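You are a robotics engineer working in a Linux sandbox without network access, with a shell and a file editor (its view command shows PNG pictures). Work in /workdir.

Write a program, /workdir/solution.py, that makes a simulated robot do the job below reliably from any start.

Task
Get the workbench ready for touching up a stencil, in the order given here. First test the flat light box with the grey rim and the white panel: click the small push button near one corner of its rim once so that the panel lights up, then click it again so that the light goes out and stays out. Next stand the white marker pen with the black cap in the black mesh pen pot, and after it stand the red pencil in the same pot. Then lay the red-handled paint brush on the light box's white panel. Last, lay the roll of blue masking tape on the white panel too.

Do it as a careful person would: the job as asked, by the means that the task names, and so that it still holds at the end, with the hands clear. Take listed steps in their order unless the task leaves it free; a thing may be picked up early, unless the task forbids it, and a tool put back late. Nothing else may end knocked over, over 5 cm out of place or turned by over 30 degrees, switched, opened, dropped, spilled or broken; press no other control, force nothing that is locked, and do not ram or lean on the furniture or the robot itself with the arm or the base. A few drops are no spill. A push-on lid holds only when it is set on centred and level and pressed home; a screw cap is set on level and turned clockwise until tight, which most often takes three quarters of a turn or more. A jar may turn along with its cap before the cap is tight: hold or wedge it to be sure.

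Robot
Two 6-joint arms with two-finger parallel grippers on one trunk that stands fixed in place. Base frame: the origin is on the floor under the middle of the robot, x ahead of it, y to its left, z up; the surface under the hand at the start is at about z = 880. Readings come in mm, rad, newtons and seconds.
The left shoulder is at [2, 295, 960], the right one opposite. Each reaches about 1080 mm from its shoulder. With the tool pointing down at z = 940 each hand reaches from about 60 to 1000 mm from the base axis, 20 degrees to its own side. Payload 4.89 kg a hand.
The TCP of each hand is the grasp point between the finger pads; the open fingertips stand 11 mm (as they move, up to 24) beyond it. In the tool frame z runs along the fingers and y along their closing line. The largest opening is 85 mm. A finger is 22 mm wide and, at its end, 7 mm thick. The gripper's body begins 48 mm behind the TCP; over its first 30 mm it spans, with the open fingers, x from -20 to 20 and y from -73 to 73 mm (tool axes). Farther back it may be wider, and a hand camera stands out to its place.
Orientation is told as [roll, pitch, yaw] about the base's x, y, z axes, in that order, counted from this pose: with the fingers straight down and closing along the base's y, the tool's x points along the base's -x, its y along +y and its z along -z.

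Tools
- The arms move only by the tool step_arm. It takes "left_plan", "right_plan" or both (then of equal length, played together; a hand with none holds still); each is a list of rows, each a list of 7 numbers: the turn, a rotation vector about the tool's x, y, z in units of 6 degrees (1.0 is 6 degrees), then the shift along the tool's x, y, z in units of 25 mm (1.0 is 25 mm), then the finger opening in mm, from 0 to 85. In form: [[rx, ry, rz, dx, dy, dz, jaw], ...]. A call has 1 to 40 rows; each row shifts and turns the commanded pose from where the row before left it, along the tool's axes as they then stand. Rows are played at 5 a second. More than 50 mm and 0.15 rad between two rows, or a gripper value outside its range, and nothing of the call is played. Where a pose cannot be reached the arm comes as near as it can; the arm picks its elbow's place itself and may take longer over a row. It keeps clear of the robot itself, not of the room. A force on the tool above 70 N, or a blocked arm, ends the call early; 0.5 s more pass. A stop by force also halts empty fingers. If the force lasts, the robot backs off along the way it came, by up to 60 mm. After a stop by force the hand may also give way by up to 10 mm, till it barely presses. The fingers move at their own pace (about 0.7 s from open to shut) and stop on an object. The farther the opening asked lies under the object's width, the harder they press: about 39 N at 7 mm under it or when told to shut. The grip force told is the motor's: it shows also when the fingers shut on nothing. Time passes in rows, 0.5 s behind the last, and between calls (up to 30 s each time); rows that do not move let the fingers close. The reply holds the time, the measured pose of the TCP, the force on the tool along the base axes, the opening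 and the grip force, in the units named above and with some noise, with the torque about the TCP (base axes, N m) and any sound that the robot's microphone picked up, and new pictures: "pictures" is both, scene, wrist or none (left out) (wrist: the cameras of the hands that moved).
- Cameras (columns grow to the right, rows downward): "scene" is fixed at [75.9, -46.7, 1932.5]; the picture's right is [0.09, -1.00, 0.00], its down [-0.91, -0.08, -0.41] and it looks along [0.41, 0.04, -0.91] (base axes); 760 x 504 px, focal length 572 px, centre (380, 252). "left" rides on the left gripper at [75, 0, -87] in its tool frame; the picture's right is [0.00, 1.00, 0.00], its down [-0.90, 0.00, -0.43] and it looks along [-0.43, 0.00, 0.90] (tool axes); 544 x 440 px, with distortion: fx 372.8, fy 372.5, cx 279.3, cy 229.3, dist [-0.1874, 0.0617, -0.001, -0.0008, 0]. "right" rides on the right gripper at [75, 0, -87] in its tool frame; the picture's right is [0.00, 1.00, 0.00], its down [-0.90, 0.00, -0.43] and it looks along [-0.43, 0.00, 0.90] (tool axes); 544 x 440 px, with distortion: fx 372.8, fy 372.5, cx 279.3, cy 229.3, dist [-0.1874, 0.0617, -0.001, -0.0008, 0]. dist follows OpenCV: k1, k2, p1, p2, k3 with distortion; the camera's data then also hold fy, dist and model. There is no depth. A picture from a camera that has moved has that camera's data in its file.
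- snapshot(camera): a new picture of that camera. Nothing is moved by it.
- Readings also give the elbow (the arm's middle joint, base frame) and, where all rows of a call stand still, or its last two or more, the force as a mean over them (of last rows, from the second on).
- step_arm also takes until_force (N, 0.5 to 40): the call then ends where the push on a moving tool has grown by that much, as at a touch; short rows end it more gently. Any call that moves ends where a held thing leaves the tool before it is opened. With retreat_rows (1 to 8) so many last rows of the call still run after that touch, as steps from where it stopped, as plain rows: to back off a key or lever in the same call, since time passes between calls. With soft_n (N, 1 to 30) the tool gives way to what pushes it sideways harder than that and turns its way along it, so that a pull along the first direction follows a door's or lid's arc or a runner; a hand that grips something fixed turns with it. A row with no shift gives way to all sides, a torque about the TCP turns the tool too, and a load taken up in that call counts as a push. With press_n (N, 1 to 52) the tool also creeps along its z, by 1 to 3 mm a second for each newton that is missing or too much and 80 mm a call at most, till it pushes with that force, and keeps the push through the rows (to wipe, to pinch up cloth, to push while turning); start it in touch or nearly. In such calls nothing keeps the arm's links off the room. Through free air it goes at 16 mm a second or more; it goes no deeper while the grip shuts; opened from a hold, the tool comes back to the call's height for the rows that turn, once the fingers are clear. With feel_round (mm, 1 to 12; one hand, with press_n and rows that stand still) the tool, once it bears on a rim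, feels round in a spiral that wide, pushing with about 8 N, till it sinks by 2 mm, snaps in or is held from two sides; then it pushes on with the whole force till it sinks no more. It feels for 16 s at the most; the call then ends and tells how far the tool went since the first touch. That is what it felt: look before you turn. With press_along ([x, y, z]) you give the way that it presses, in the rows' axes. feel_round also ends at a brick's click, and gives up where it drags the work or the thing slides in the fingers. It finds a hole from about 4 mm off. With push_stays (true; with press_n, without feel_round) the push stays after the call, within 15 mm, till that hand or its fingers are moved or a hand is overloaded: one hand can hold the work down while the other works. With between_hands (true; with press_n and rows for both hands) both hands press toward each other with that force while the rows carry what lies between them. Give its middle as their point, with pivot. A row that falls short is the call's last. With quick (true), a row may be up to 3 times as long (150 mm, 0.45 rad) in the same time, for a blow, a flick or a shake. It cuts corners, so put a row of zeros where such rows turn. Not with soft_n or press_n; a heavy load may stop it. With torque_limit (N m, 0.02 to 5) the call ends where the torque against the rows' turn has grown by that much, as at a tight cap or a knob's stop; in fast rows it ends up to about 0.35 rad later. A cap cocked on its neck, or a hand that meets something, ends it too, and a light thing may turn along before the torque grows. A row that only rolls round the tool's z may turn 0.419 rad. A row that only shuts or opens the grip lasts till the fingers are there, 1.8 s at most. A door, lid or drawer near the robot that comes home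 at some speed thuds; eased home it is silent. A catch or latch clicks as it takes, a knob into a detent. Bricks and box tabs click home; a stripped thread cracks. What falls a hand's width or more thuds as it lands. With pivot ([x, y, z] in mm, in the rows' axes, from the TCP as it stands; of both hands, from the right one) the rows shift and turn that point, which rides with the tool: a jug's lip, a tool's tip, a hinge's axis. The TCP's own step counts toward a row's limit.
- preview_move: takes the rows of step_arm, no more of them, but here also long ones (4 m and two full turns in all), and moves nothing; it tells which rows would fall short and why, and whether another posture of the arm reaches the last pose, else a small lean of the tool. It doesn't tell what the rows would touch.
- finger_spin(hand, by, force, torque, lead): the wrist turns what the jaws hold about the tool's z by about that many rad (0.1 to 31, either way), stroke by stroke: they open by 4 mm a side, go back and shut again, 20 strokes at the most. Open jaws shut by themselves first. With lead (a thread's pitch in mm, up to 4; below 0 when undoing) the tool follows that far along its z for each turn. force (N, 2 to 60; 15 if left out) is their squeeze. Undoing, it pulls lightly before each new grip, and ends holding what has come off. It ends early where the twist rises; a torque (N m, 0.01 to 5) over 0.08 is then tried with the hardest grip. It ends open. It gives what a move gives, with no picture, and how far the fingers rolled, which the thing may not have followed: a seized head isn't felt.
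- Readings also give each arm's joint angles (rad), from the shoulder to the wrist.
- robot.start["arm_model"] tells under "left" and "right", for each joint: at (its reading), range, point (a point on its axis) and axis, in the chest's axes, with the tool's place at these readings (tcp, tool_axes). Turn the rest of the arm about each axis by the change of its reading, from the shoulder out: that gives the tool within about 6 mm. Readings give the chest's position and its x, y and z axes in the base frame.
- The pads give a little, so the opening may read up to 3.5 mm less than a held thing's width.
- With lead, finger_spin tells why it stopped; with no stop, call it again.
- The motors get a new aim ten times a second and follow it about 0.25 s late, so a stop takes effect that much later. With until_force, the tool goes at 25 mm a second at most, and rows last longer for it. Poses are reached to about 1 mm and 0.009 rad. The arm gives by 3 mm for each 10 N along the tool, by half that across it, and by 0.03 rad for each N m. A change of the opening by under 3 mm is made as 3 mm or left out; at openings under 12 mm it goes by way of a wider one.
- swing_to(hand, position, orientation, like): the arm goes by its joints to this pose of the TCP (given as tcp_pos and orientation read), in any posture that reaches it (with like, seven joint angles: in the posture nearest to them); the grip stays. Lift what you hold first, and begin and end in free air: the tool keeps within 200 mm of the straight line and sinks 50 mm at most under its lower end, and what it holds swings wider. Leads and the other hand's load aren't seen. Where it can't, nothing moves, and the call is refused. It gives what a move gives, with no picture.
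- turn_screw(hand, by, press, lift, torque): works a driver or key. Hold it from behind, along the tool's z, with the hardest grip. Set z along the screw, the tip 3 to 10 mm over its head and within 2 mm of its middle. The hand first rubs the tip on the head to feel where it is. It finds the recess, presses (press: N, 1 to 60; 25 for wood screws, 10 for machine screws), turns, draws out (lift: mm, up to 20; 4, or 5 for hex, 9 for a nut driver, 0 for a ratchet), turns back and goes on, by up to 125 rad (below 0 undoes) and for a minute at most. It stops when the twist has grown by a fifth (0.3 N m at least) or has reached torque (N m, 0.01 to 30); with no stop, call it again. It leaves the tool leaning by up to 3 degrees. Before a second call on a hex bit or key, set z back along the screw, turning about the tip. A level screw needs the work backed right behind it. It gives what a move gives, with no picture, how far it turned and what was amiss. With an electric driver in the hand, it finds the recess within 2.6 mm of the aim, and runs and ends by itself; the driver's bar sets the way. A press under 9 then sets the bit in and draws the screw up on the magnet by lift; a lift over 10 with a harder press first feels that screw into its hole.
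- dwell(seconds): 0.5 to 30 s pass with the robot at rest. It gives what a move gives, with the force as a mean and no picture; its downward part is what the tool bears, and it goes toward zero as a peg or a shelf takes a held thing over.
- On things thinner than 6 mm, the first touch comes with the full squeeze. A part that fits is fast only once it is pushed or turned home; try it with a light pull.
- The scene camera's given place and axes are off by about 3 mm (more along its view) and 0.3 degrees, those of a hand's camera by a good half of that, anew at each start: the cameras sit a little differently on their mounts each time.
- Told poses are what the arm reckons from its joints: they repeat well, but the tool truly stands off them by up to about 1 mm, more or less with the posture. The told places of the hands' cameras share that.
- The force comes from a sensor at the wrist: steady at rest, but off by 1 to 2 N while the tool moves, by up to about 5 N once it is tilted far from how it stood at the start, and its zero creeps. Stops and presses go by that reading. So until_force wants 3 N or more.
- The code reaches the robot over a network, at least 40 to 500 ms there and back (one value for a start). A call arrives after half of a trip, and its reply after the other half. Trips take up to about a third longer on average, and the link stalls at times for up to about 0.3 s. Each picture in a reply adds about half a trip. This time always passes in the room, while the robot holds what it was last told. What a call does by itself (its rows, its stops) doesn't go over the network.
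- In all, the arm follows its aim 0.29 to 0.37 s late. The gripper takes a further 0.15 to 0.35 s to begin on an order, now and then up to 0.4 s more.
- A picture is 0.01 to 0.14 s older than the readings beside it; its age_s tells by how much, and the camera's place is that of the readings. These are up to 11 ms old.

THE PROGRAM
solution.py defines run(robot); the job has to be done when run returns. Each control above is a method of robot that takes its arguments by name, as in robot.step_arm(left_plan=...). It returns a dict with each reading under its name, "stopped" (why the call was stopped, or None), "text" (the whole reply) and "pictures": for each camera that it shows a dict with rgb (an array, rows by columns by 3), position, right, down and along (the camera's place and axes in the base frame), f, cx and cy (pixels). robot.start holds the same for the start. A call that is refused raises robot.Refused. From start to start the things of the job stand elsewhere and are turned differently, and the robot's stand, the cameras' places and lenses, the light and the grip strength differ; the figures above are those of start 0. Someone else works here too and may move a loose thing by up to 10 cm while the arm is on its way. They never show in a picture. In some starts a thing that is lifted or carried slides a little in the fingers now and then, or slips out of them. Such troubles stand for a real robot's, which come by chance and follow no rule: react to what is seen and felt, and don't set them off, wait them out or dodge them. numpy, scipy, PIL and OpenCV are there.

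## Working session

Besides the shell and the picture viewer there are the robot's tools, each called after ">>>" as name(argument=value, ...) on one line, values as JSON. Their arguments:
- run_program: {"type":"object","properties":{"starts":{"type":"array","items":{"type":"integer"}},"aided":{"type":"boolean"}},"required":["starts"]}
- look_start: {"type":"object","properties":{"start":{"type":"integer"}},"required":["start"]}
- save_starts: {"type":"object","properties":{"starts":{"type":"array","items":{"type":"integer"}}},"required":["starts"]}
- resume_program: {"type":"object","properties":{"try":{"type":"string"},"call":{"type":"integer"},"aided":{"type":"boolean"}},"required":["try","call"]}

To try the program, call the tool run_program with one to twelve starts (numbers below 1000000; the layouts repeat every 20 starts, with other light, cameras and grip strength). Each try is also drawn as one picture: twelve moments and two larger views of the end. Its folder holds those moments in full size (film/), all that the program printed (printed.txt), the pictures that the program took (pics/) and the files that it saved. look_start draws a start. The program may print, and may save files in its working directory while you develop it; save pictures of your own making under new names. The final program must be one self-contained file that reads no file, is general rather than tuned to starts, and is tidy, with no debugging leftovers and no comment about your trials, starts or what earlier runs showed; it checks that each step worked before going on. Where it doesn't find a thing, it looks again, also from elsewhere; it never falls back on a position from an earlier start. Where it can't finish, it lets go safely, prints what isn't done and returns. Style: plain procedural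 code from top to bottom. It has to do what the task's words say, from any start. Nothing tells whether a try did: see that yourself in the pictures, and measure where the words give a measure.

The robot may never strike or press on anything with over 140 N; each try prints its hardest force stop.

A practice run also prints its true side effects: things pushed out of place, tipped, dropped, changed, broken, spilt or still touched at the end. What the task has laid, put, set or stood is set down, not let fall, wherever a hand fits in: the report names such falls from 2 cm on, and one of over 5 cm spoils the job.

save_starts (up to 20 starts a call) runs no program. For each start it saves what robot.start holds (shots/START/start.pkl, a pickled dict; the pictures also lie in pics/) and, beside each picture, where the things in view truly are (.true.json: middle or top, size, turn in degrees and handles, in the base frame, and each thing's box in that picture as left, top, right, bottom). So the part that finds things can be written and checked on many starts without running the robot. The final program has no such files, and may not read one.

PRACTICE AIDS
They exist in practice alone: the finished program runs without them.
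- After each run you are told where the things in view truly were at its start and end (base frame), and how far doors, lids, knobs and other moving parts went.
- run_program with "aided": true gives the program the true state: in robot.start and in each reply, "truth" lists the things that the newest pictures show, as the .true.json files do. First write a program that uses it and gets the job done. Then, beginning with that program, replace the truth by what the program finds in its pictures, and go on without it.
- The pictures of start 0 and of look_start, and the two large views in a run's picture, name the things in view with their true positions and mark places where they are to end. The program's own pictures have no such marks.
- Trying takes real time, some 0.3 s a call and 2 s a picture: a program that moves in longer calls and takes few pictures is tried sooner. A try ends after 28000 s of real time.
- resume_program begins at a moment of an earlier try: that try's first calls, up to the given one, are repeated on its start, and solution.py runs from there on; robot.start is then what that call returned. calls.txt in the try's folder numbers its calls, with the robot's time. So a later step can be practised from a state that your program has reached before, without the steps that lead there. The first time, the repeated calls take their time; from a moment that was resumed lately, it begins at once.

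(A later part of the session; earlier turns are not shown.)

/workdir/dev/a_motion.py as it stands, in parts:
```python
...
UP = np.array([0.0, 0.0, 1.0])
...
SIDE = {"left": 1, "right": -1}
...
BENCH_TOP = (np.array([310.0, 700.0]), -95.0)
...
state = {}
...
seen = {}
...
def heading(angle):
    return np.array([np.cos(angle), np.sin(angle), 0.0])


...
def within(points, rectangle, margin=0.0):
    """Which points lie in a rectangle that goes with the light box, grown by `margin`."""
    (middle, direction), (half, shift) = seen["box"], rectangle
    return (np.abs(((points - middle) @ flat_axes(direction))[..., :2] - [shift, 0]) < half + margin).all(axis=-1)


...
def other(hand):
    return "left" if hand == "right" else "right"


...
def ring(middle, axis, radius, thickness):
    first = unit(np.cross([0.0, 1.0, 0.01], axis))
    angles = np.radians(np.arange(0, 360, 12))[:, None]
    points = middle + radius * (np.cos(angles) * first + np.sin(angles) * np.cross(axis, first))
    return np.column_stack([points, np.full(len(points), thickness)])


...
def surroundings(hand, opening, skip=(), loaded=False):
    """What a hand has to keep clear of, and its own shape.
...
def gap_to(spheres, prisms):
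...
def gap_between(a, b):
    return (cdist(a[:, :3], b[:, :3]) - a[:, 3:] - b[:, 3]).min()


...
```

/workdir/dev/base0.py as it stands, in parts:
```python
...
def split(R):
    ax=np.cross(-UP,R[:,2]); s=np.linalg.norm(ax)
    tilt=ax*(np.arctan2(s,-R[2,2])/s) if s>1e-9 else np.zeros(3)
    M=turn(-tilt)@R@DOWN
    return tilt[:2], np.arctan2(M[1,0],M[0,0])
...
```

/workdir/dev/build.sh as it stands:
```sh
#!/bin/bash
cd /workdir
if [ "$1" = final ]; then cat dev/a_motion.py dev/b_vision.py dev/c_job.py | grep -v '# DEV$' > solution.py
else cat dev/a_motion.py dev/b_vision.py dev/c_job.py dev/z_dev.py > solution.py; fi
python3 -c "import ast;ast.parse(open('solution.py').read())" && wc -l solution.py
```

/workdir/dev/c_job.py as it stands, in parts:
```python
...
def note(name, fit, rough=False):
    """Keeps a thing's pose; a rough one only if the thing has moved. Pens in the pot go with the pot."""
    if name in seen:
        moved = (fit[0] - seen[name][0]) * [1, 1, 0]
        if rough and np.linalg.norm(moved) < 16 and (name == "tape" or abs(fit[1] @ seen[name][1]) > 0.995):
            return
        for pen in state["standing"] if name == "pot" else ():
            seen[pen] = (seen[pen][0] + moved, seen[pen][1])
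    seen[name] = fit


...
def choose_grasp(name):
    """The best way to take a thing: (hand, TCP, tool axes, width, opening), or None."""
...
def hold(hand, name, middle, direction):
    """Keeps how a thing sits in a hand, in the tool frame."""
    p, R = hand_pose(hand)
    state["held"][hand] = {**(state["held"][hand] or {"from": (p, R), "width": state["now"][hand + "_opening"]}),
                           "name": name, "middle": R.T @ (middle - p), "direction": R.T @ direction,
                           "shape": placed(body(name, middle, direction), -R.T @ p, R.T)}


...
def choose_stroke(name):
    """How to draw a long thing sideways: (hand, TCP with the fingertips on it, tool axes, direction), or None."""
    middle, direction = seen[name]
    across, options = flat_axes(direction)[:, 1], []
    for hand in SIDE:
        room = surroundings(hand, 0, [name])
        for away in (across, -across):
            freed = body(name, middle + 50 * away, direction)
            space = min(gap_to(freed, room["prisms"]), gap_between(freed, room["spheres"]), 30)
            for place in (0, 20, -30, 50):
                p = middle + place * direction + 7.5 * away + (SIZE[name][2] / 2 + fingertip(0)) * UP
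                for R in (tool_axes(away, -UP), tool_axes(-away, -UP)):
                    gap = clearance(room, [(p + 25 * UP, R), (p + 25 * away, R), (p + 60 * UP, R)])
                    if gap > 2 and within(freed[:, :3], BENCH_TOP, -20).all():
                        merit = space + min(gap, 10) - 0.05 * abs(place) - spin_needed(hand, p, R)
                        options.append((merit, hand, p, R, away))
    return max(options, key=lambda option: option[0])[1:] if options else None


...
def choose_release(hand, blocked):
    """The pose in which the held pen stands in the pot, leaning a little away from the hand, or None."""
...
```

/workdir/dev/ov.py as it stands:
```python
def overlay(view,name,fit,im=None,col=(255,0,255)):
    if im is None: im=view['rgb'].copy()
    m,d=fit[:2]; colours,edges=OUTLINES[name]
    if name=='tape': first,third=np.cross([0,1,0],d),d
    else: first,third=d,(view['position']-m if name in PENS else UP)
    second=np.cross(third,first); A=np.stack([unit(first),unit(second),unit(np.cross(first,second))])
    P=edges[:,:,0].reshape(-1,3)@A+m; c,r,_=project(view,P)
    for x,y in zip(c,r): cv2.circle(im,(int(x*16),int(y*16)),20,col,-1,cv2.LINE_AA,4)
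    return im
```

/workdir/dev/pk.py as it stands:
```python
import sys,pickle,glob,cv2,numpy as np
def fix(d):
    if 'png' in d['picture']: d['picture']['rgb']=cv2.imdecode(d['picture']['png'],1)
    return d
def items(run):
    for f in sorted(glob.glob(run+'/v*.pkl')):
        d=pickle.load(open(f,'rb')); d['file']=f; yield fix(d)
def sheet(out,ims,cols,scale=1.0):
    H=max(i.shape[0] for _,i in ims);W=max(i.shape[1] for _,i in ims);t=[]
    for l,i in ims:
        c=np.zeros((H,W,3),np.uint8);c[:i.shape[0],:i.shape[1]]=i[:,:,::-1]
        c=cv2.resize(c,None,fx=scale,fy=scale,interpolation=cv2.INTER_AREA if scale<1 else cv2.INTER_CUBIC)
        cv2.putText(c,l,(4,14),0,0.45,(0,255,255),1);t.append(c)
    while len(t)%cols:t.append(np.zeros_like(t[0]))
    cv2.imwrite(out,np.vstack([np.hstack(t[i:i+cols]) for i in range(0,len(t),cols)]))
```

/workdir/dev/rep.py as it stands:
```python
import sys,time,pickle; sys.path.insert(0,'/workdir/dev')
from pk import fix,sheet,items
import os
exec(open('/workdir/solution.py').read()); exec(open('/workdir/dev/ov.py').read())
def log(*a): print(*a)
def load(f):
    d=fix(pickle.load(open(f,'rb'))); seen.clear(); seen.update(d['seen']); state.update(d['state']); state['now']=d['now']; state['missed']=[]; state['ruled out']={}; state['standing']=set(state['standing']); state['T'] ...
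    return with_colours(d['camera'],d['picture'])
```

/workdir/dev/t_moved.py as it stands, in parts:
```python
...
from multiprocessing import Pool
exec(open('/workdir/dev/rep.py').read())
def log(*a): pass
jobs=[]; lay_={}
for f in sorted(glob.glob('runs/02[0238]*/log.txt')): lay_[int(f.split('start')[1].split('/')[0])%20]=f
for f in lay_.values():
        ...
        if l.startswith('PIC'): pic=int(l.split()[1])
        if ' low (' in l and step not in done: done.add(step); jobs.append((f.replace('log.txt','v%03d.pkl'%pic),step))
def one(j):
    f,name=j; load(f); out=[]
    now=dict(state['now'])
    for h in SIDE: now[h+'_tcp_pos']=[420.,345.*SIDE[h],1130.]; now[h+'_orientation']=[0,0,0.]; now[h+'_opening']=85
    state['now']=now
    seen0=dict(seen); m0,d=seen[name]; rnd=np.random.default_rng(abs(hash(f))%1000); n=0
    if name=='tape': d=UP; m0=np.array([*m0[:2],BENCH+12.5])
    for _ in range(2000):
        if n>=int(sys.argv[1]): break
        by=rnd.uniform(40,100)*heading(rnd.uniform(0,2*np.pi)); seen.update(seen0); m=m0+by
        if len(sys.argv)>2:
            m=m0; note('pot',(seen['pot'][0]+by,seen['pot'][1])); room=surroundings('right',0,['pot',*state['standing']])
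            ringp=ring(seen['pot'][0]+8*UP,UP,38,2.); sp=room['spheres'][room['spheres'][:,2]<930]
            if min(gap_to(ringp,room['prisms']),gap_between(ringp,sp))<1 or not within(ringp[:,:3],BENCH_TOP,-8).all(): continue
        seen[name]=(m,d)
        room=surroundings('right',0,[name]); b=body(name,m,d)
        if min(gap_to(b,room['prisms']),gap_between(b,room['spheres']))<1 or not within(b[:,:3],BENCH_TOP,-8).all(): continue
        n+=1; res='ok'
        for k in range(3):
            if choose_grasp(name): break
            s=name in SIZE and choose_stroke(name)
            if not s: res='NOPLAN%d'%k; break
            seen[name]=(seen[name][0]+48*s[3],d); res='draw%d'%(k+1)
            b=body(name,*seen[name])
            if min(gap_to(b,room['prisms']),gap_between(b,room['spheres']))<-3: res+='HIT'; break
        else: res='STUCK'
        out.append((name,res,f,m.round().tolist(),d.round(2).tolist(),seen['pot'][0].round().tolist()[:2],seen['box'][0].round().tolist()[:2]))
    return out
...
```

```bash
cd /workdir; sed -i 's/within(freed\[:, :3\], BENCH_TOP, -20)/within(freed[:, :3], BENCH_TOP, -10)/' dev/c_job.py; dev/build.sh; cat > dev/t_pot.py <<'E'
import glob,pickle,re,sys
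from multiprocessing import Pool
exec(open('/workdir/dev/rep.py').read())
def log(*a): pass
jobs=[]; lay_={}
for f in sorted(glob.glob('runs/02[0238]*/log.txt')): lay_[int(f.split('start')[1].split('/')[0])%20]=f
for f in lay_.values():
    pic=None; step=None; done=set()
    for l in open(f):
        if l.startswith('STEP'): step=l.split()[1]
        if l.startswith('PIC'): pic=int(l.split()[1])
        if ' held (' in l and step not in done: done.add(step); jobs.append((f.replace('log.txt','v%03d.pkl'%pic),step))
        if ' low (' in l and step=='tape' and step not in done: done.add(step); jobs.append((f.replace('log.txt','v%03d.pkl'%pic),step))
def one(j):
    f,name=j; load(f); out=[]
    hand=([h for h in SIDE if state['held'][h]]+['left'])[0]
    now=dict(state['now']); h=other(hand)
    now[h+'_tcp_pos']=[420.,345.*SIDE[h],1130.]; now[h+'_orientation']=[0,0,0.]; now[h+'_opening']=85
    state['now']=now; seen0=dict(seen); rnd=np.random.default_rng(len(f)+int(f[-7:-4]))
    for _ in range(500):
        if len(out)>=12: break
        seen.update(seen0); note('pot',(seen['pot'][0]+rnd.uniform(40,100)*heading(rnd.uniform(0,2*np.pi)),seen['pot'][1]))
        room=surroundings('right',0,['pot',*state['standing']]); pr=room['prisms'].copy(); 
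        ringp=ring(seen['pot'][0]+8*UP,UP,38,2.); sp=room['spheres'][room['spheres'][:,2]<930]
        if min(gap_to(ringp,pr),gap_between(ringp,sp))<1 or not within(ringp[:,:3],BENCH_TOP,-8).all(): continue
        out.append((name,bool(choose_grasp(name) if name=='tape' else choose_release(hand,[])),f,seen['pot'][0].round().tolist(),seen['box'][0].round().tolist()))
    return out
with Pool(2) as p: R=sum(p.map(one,jobs,1),[])
from collections import Counter
print(sorted(Counter((r[0],r[1]) for r in R).items()))
for r in R:
    if not r[1]: print(r)
E
time timeout 570 python3 dev/t_pot.py | head -14
```

```text
1427 solution.py
[(('marker', True), 240), (('pencil', True), 240), (('tape', False), 1), (('tape', True), 239)]
('tape', False, 'runs/028_start131/v036.pkl', [376.0, 150.0, 880.0], [678.0, -59.0, 902.0])
real	3m36.193s
user	7m2.407s
sys	0m0.395s
```

```bash
cd /workdir && dev/build.sh final && wc -l solution.py && awk 'length>120' solution.py; grep -n -i -E "# DEV|truth|open\(|pickle|[^.]log\(|trial|TRIES" solution.py; grep -n "range(9)" solution.py; python3 -c "import solution"
```

```text
1356 solution.py
1356 solution.py
614:        tries = np.clip(random.multivariate_normal(mean, spread, 300), -4, 4)
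615:        poses = np.hstack([middle, direction]) + tries @ moves
616:        best = tries[np.argsort(-scores(view, name, poses[:, :3], poses[:, 3:], margin))[:30]]
1302:    for attempt in range(9):
```

```bash
cd /workdir && sed -n 1,480p solution.py
```

```text
"""Gets the workbench ready: tests the light box, stands the marker and the pencil in
the pen pot, and lays the brush and the masking tape on the light box's panel."""
from functools import lru_cache

import cv2
import numpy as np
from scipy.spatial.distance import cdist
from scipy.spatial.transform import Rotation

STEPS = {"light": "test the light box",
         "marker": "stand the marker in the pot",
         "pencil": "stand the pencil in the pot",
         "brush": "lay the brush on the panel",
         "tape": "lay the tape on the panel"}

# All lengths are in mm, in the base frame unless said otherwise.
UP = np.array([0.0, 0.0, 1.0])
DOWN = np.diag([-1.0, 1.0, -1.0])
SIDE = {"left": 1, "right": -1}
JOINT_LOW = np.array([-2.9, -1.55, 0.2, -1.05, 0.4, -2.95])
JOINT_HIGH = np.array([2.9, 1.85, 2.72, 4.6, 2.74, 2.95])
UPPER_ARM, FOREARM, WRIST_SIDE, WRIST_LINK, HAND_LENGTH = 425.0, 392.0, 134.0, 100.0, 242.0
# A hand's camera in the tool frame, and the way in which it looks past the fingers.
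CAMERA, CAMERA_RAY = np.array([75.0, 0.0, -87.0]), np.array([-0.31, 0.0, 0.95])

BENCH = 880.0
SHELF_UNDERSIDE = BENCH + 510
WORK_AREA = (np.array([150.0, -520.0]), np.array([850.0, 480.0]))
# Rectangles in the light box's own axes: half sizes, and how far their middles lie along its x.
BOX = (np.array([160.0, 210.0]), 0.0)
PANEL = (np.array([126.0, 185.0]), -9.0)
BENCH_TOP = (np.array([310.0, 700.0]), -95.0)
BOX_TOP = BENCH + 22
BUTTON = np.array([140.0, 165.0, 2.0])
POT_RADIUS, POT_FLOOR, POT_RIM = 40.0, BENCH + 6, BENCH + 98
TAPE_OUTER, TAPE_CORE, TAPE_INNER, TAPE_WIDTH = 56.0, 41.0, 38.0, 25.0
# Length, width and height of the long things as they lie.
SIZE = {"marker": (132.0, 17.0, 17.0), "pencil": (172.0, 7.6, 7.6), "brush": (220.0, 51.0, 17.0)}
PENS = ("marker", "pencil")
# How far a thing is lifted straight up before it is carried; the roll may have to shed the iron's cord.
LIFT = {"marker": 30.0, "pencil": 30.0, "brush": 30.0, "tape": 150.0}
THINGS = ("box", "iron", "pot", "marker", "pencil", "brush", "tape")

WOOD = np.array([182.0, 155.0, 127.0])
RED, BLUE, DARK, BLACK, PALE, TEAL = range(6)
# For each thing: the colour at its middle, the height of that middle, the search's
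# step and angles, and the least contrast along its outline that counts as found.
SEARCH = {"box": (None, 22.0, 14.0, range(-40, 41, 5), 0.5),
          "button": (DARK, 24.0, 3.0, [0], 0.55),
          "iron": (None, 18.0, 12.0, range(0, 360, 10), 0.44),
          "pot": (None, 0.0, 4.0, [0], 0.56),
          "tape": (None, 18.0, 5.0, [0], 0.5),
          "marker": (PALE, 8.5, 5.0, range(0, 360, 6), 0.62),
          "pencil": (RED, 3.8, 3.0, range(0, 360, 3), 0.57),
          "brush": (RED, 8.5, 7.0, range(0, 360, 6), 0.5)}
WALLS = {"box": 18.0, "pot": 96.0, "tape": TAPE_WIDTH}

# The robot, its last reply, the jaws' orders, what each hand holds and how far the job is.
state = {}
# The things as last seen, each as (middle, unit direction).
seen = {}


# ---------------------------------------------------------------- geometry

def unit(v):
    return np.asarray(v, float) / np.linalg.norm(v)


def heading(angle):
    return np.array([np.cos(angle), np.sin(angle), 0.0])


def turn(vector):
    return cv2.Rodrigues(np.array(vector, float))[0]


def flat_axes(direction):
    """Axes of a lying thing: along it, across it, up."""
    along = heading(np.arctan2(direction[1], direction[0]))
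    return np.column_stack([along, np.cross(UP, along), UP])


def tool_axes(camera_side, fingers):
    """Tool axes with z along `fingers` and x as near to `camera_side` as can be."""
    z = unit(fingers)
    y = unit(np.cross(z, camera_side))
    return np.column_stack([np.cross(y, z), y, z])


def leaning(azimuth, tilt):
    """Tool axes with the fingers leaning toward `azimuth` and the camera on the other side."""
    return turn(azimuth * UP) @ turn([0, -tilt, 0]) @ DOWN


def angle_between(a, b):
    return np.arccos(np.clip((np.trace(a.T @ b) - 1) / 2, -1, 1))


def within(points, rectangle, margin=0.0):
    """Which points lie in a rectangle that goes with the light box, grown by `margin`."""
    (middle, direction), (half, shift) = seen["box"], rectangle
    return (np.abs(((points - middle) @ flat_axes(direction))[..., :2] - [shift, 0]) < half + margin).all(axis=-1)


def ground(points):
    return np.where(within(points, BOX), BOX_TOP, BENCH) if "box" in seen else BENCH


def grid(low, high, step):
    """Level points from low to high, as rows by columns by 3."""
    xs, ys = np.arange(low[0], high[0], step), np.arange(low[1], high[1], step)
    return np.stack(np.meshgrid(xs, ys, [0.0]), axis=-1)[:, :, 0]


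def fingertip(opening):
    """How far the fingertips stand beyond the TCP."""
    return float(np.interp(opening, [20, 30, 45, 60, 85], [23.9, 23.4, 21.6, 18.7, 10.8]))


def chain(a, b, radius, count):
    """Spheres (x, y, z, radius) in a row from a to b."""
    return np.column_stack([np.linspace(a, b, count), np.full(count, float(radius))])


def placed(spheres, p, R):
    return np.column_stack([spheres[:, :3] @ R.T + p, spheres[:, 3]])


# ---------------------------------------------------------------- the arm's shape

def solve_arm(hand, p, R):
    """Joint angles and the links as spheres (inner links, wrist), or None if out of reach."""
    side = SIDE[hand]
    base = np.array([60.0, 420.0 * side, 960.0])
    z = R[:, 2]
    wrist3 = p - HAND_LENGTH * z
    reach = wrist3 - base
    radius = np.hypot(reach[0], reach[1])
    if radius < WRIST_SIDE + 40:
        return None
    pan = np.arctan2(reach[1], reach[0]) + side * np.arcsin(WRIST_SIDE / radius)
    ahead, inward = heading(pan), -side * heading(pan + np.pi / 2)
    link = unit(np.cross(z, -side * inward))
    wrist2 = wrist3 - WRIST_LINK * link
    out, high = (wrist2 - base) @ ahead, wrist2[2] - base[2]
    cosine = (out ** 2 + high ** 2 - UPPER_ARM ** 2 - FOREARM ** 2) / (2 * UPPER_ARM * FOREARM)
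    if abs(cosine) > 1:
        return None
    bend = np.arccos(cosine)
    lift = np.arctan2(out, high) - np.arctan2(FOREARM * np.sin(bend), UPPER_ARM + FOREARM * cosine)
    joints = np.array([-side * pan, lift, bend,
                       lift + bend + np.pi / 2 - np.arctan2(link @ ahead, link[2]),
                       np.arccos(np.clip(z @ inward, -1, 1)),
                       side * np.arctan2(np.cross(link, R[:, 0]) @ z, -link @ R[:, 0])])
    elbow = base + UPPER_ARM * (np.sin(lift) * ahead + np.cos(lift) * UP)
    wrist1 = wrist2 - WRIST_SIDE * inward
    inner = np.vstack([chain(base, base + 165 * inward, 62, 4),
                       chain(base + 138 * inward, elbow + 138 * inward, 50, 9),
                       chain(elbow - 10 * inward, elbow + 160 * inward, 62, 4),
                       chain(elbow, wrist1, 42, 10)])
    wrist = np.vstack([chain(wrist1 - 25 * inward, wrist2, 44, 5),
                       chain(wrist2 - 25 * link, wrist3, 44, 4),
                       chain(wrist3 - 25 * z, wrist3 + 95 * z, 44, 4)])
    return joints, inner, wrist


@lru_cache
def gripper_shape(opening):
    """The gripper as spheres in the tool frame: (finger pads, the rest with the camera)."""
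    half, tip = opening / 2, fingertip(opening)
    pads, rest = [], [chain([0, -20, -70], [0, 20, -70], 23, 3), chain([0, 0, -108], [0, 0, -140], 40, 2),
                      chain([75, 0, -97], [80, 0, -105], 22, 2), chain([40, 0, -125], [65, 0, -115], 12, 3)]
    for s in (-1, 1):
        knuckle, hinge = [s * (half + 27), tip - 52], [s * (53 + 0.14 * opening), -64 - 0.25 * opening]
        for x in (-7, 7):
            pads.append(chain([x, s * (half + 4), tip - 4], [x, s * (half + 4), tip - 36], 4.5, 5))
            pads.append(chain([x, s * (half + 8), tip - 13], [x, s * (half + 8), tip - 34], 4.5, 4))
            rest.append(chain([x, s * (half + 10), tip - 40], [x, *knuckle], 8, 3))
            rest.append(chain([x, *knuckle], [x, *hinge], 8, 5))
            rest.append(chain([1.6 * x, s * (half + 8), tip - 50], [1.6 * x, s * 14, -70], 9, 3))
        rest.append(chain([0, *hinge], [0, s * 30, -86], 13, 3))
    return np.vstack(pads), np.vstack(rest)


def hand_pose(hand):
    now = state["now"]
    R = Rotation.from_euler("xyz", now[hand + "_orientation"]).as_matrix() @ DOWN
    return np.array(now[hand + "_tcp_pos"], float), R


def other(hand):
    return "left" if hand == "right" else "right"


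def whole_arm(hand):
    """All spheres of an arm as it stands."""
    p, R = hand_pose(hand)
    arm = solve_arm(hand, p, R)
    gripper = placed(np.vstack(gripper_shape(round(state["now"][hand + "_opening"]))), p, R)
    return np.vstack([gripper, *arm[1:]]) if arm else gripper


# ---------------------------------------------------------------- clearance

def ring(middle, axis, radius, thickness):
    first = unit(np.cross([0.0, 1.0, 0.01], axis))
    angles = np.radians(np.arange(0, 360, 12))[:, None]
    points = middle + radius * (np.cos(angles) * first + np.sin(angles) * np.cross(axis, first))
    return np.column_stack([points, np.full(len(points), thickness)])


def body(name, middle, direction):
    """A small thing as spheres."""
    if name == "tape":
        return ring(middle, direction, TAPE_OUTER - 11, TAPE_WIDTH / 2)
    length, width, height = SIZE[name]
    if name in PENS:
        half = direction * (length - width) / 2
        return chain(middle - half, middle + half, width / 2, 18)
    strips = [chain([a, side, 0], [b, side, 0], height / 2, 8)
              for a, b, sides in ((-104, -8, (-6, 6)), (8, 102, (-17, 0, 17))) for side in sides]
    return placed(np.vstack(strips), middle, flat_axes(direction))


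def surroundings(hand, opening, skip=(), loaded=False):
    """What a hand has to keep clear of, and its own shape.

    Large things are upright prisms with round corners: x, y, direction, half sizes, corner radius, foot, top.
    """
    shapes = {"box": (*BOX[0], 0, 0, BOX_TOP), "pot": (0, 0, POT_RADIUS, 0, POT_RIM),
              "iron": (125, 33, 30, 0, BENCH + 165)}
    # The shelf reaches out over the light box's middle and the wall is just behind the box.
    # Until the box is found, the arms keep low over the far half of the bench.
    box_x = seen["box"][0][0] if "box" in seen else np.mean(WORK_AREA, axis=0)[0]
    prisms = [[box_x + 475, 0, 1, 0, 500, 2000, 0, SHELF_UNDERSIDE, 3000],
              [box_x + 705, 0, 1, 0, 500, 2000, 0, 0, 3000]]
    spheres = [np.array([[0.0, 0.0, 0.0, 0.0]])]
    for name, (middle, direction) in seen.items():
        if name == "pot":
            spheres.append(ring(np.array([*middle[:2], POT_RIM - 3]), UP, POT_RADIUS - 1, 3.0))
        if name in shapes and name not in skip:
            prisms.append([*middle[:2], *direction[:2], *shapes[name]])
        elif name not in skip:
            doubt = 12.0 if name in state["standing"] and "pot" not in skip else 0.0
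            spheres.append(body(name, middle, direction) + [0, 0, 0, doubt])
    pads, rest = gripper_shape(round(opening))
    if loaded:
        rest = np.vstack([rest, state["held"][hand]["shape"]])
    return {"hand": hand, "prisms": np.array(prisms, float), "spheres": np.vstack(spheres),
            "far arm": whole_arm(other(hand)), "pads": pads, "rest": rest}


def gap_to(spheres, prisms):
    x, y, c, s, half_a, half_b, corner, foot, top = prisms.T
    dx, dy, z = spheres[:, :1] - x, spheres[:, 1:2] - y, spheres[:, 2:3]
    a, b = np.abs(dx * c + dy * s) - half_a, np.abs(dy * c - dx * s) - half_b
    aside = np.hypot(np.maximum(a, 0), np.maximum(b, 0)) + np.minimum(np.maximum(a, b), 0) - corner
    above = np.maximum(foot - z, z - top)
    gap = np.hypot(np.maximum(aside, 0), np.maximum(above, 0)) + np.minimum(np.maximum(aside, above), 0)
    return (gap - spheres[:, 3:]).min()


def gap_between(a, b):
    return (cdist(a[:, :3], b[:, :3]) - a[:, 3:] - b[:, 3]).min()


def gaps(room, poses):
    """Yields the least gap to the room and the robot at each pose; -inf where it is out of reach."""
    last = None
    for p, R in poses:
        arm = solve_arm(room["hand"], p, R)
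        if (arm is None or (arm[0] < JOINT_LOW).any() or (arm[0] > JOINT_HIGH).any()
                or last is not None and np.abs(arm[0] - last).max() > 1.0):
            yield -np.inf
            return
        last, inner, wrist = arm
        rest = placed(room["rest"], p, R)
        outer = np.vstack([rest, wrist])
        whole = np.vstack([placed(room["pads"], p, R), outer, inner])
        yield min(gap_to(whole, room["prisms"]), gap_between(whole, room["spheres"]),
                  (outer[:, 2] - outer[:, 3]).min() - BENCH, gap_between(whole, room["far arm"]) - 20,
                  gap_between(rest, inner) - 10, gap_between(wrist, inner[:13]) - 10)


def clearance(room, poses):
    return min(gaps(room, poses))


# ---------------------------------------------------------------- moving

def lean_and_spin(hand, p, R):
    """The tool's lean from upright and its spin, counted the way the last joint can turn."""
    axis = np.cross(-UP, R[:, 2])
    lean = axis * np.arctan2(np.linalg.norm(axis), -R[2, 2]) / max(np.linalg.norm(axis), 1e-9)
    upright = turn(-lean) @ R @ DOWN
    spin = np.arctan2(upright[1, 0], upright[0, 0])
    arm = solve_arm(hand, p, R)
    if arm:
        spin += 2 * np.pi * np.round((SIDE[hand] * (arm[0][5] - arm[0][0]) - spin) / (2 * np.pi))
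    return lean, spin


def line(hand, start, goal, step=35.0):
    """Poses from start (left out) to goal, at most `step` apart."""
    (p0, _), (p1, _) = start, goal
    (lean0, spin0), (lean1, spin1) = lean_and_spin(hand, *start), lean_and_spin(hand, *goal)
    angle = np.linalg.norm(lean1 - lean0) + abs(spin1 - spin0)
    count = int(np.ceil(max(np.linalg.norm(p1 - p0) / step, angle / 0.13, 1)))
    return [(p0 + t * (p1 - p0), turn(lean0 + t * (lean1 - lean0)) @ turn((spin0 + t * (spin1 - spin0)) * UP) @ DOWN)
            for t in np.arange(1, count + 1) / count]


def play(hand, poses, **options):
    """Plays the poses; returns why the robot stopped early, or None."""
    p, R = hand_pose(hand)
    rows = []
    for next_p, next_R in poses:
        rotation = Rotation.from_matrix(R.T @ next_R).as_rotvec(degrees=True) / 6
        rows.append([*rotation.tolist(), *(R.T @ (next_p - p) / 25).tolist(), float(state["jaw"][hand])])
        p, R = next_p, next_R
    for first in range(0, len(rows), 40):
        state["now"] = state["robot"].step_arm(**{hand + "_plan": rows[first:first + 40]}, **options)
        if state["now"]["stopped"]:
            return state["now"]["stopped"]
    return None


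def move(hand, p, R, step=35.0, **options):
    return play(hand, line(hand, hand_pose(hand), (p, R), step), **options)


def shift(hand, by, step=35.0, **options):
    p, R = hand_pose(hand)
    return move(hand, p + by, R, step, **options)


def set_jaw(hand, opening):
    state["jaw"][hand] = opening
    play(hand, [hand_pose(hand)] * 5)


def force_at_rest(hand):
    play(hand, [hand_pose(hand)] * 4)
    return np.array(state["now"][hand + "_wrist_force"])


def is_at(hand, p, R, distance, angle):
    at, axes = hand_pose(hand)
    return np.linalg.norm(at - p) < distance and angle_between(axes, R) < angle


def spin_needed(hand, p, R):
    return abs(lean_and_spin(hand, p, R)[1] - lean_and_spin(hand, *hand_pose(hand))[1])


def ways(hand, start, goal):
    """Lists of stops from start to goal, the short and low ones first."""
    (p0, R0), (p1, R1) = start, goal
    between = line(hand, start, goal)
    halfway = between[(len(between) - 1) // 2][1]
    found = [[]]
    for height in {max(p0[2], p1[2]), *(min(p0[2], p1[2]) + np.array([0, 45, 90, 140, 200, 280]))}:
        over0, over1 = ((np.array([*p[:2], max(p[2], height)]), R) for p, R in (start, goal))
        found += [[over0, over1], [over0], [over1]]
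        for via in grid((260, -300), (600, 420), 80).reshape(-1, 3) + height * UP:
            found += [[over0, (via, halfway), over1], [(via, halfway), over1], [over0, (via, R0), (via, R1), over1]]

    def effort(stops):
        points = np.array([p for p, _ in stops])
        return np.linalg.norm(np.diff(points, axis=0), axis=1).sum() + 2 * points[:, 2].max() + 10 * len(stops)

    return sorted(([start, *way, goal] for way in found), key=effort)


def route(room, start, goal, step):
    """The first way that keeps well clear, else the clearest: its poses, or None if each would touch."""
    hand = room["hand"]
    ends = [(pose[0], clearance(room, [pose])) for pose in (start, goal)]
    touching = min(2.0, ends[0][1] - 1.5)
    if ends[1][1] < touching or ends[1][1] == -np.inf:
        return None
    best, best_spare = None, -np.inf
    for stops in ways(hand, start, goal):
        if any(clearance(room, [stop]) < touching for stop in stops[1:-1]):
            continue
        poses = [pose for a, b in zip(stops, stops[1:]) for pose in line(hand, a, b, step)]
        spare = np.inf
        for (p, _), gap in zip(poses, gaps(room, poses)):
            wanted = min(22.0, *(end_gap - 3 + 0.1 * np.linalg.norm(p - end) for end, end_gap in ends))
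            spare = min(spare, gap - wanted) if gap >= touching and gap > -np.inf else -np.inf
            if spare <= best_spare:
                break
        else:
            best, best_spare = poses, spare + 2
            if spare >= 0:
                break
    return best


def travel(hand, p, R, skip=()):
    """Goes to a pose by a clear way; tells whether the hand got there."""
    loaded = state["held"][hand] is not None
    opening = state["now"][hand + "_opening"]
    room = surroundings(hand, opening if loaded else max(opening, state["jaw"][hand]), skip, loaded)
    poses = route(room, hand_pose(hand), (p, R), 25.0 if loaded else 35.0)
    if not poses or play(hand, poses):
        return False
    if 2 < np.linalg.norm(hand_pose(hand)[0] - p) < 20 and move(hand, p, R):
        return False
    return is_at(hand, p, R, 6, 0.06)


def park(hand):
    """Takes a hand off to its own side, out of the scene camera's way."""
    for x, y, z in ((420.0, 345.0, 1130.0), (420.0, 345.0, 1200.0)):
        p = np.array([x, y * SIDE[hand], z])
        if is_at(hand, p, DOWN, 10, 0.1) or travel(hand, p, DOWN):
            return True
    return False


# ---------------------------------------------------------------- pictures

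def ramp(value, low, high):
    return np.clip((value - low) / (high - low), 0, 1)


def project(picture, points):
    """Columns, rows and depths at which points show in a picture."""
    axes = np.float32([picture["right"], picture["down"], picture["along"]])
    x, y, depth = axes @ np.float32(points - np.float32(picture["position"])).reshape(-1, 3).T
    x, y = np.clip(x / np.maximum(depth, 1e-3), -3, 3), np.clip(y / np.maximum(depth, 1e-3), -3, 3)
    if "dist" in picture:
        k1, k2, p1, p2, k3 = map(float, picture["dist"])
        r2 = x * x + y * y
        radial = 1 + r2 * (k1 + r2 * (k2 + r2 * k3))
        x, y = x * radial + 2 * p1 * x * y + p2 * (r2 + 2 * x * x), y * radial + 2 * p2 * x * y + p1 * (r2 + 2 * y * y)
    column = float(picture["cx"]) + float(picture["f"]) * x
    row = float(picture["cy"]) + float(picture.get("fy", picture["f"])) * y
    return [value.reshape(points.shape[:-1]) for value in (column, row, depth)]


def pixels_at(picture, points):
    """Rows and columns of the picture's pixels that are nearest to where points show."""
    height, width, _ = picture["rgb"].shape
    column, row, _ = project(picture, points)
    return np.int32(np.clip(row, 0, height - 1)), np.int32(np.clip(column, 0, width - 1))


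def balance(camera, picture, rgb, hidden):
    """Gains for red, green and blue that give the bench's wood its usual colour."""
    points = grid(*WORK_AREA, 6.0).reshape(-1, 3) + BENCH * UP
    if "box" in seen:
        points = points[within(points, BENCH_TOP) & ~within(points, BOX, 15)]
    else:
        points = points[np.abs(points[:, 0] - 330) < 90]
    pixels = pixels_at(picture, points)
    colours = rgb[pixels][hidden[pixels] == 0]
    r, g, b = np.log(colours + 8).T
    wood = colours[(colours[:, 0] > 70) & (np.abs(r - g - 0.15) < 0.25) & (np.abs(g - b - 0.22) < 0.17)]
    if len(wood) < 150:
        return state["tint"][camera]
    gains = WOOD / np.median(wood, axis=0)
    state["tint"][camera] = gains / gains.mean()
    return state["tint"][camera] * np.clip(gains.mean(), 0.8, 1.5)


def with_colours(camera, picture):
    """Adds "colours": a map from 0 to 1 for each colour, NaN where the robot is in the way."""
    rgb = cv2.GaussianBlur(np.float32(picture["rgb"]), (0, 0), 0.7)
    hidden = np.ones(rgb.shape[:2], np.uint8)
    hidden[2:-2, 2:-2] = 0
    spheres = np.vstack([whole_arm(hand) for hand in SIDE])
    for column, row, depth, radius in zip(*project(picture, spheres[:, :3]), spheres[:, 3]):
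        if depth > 1.5 * radius:
            cv2.circle(hidden, (int(column), int(row)), int(picture["f"] * radius / depth + 2), 1, -1)
    rgb = rgb * np.float32(balance(camera, picture, rgb, hidden))
    r, g, b = np.log(rgb + 8).transpose(2, 0, 1)
    level = rgb.max(axis=2)
```

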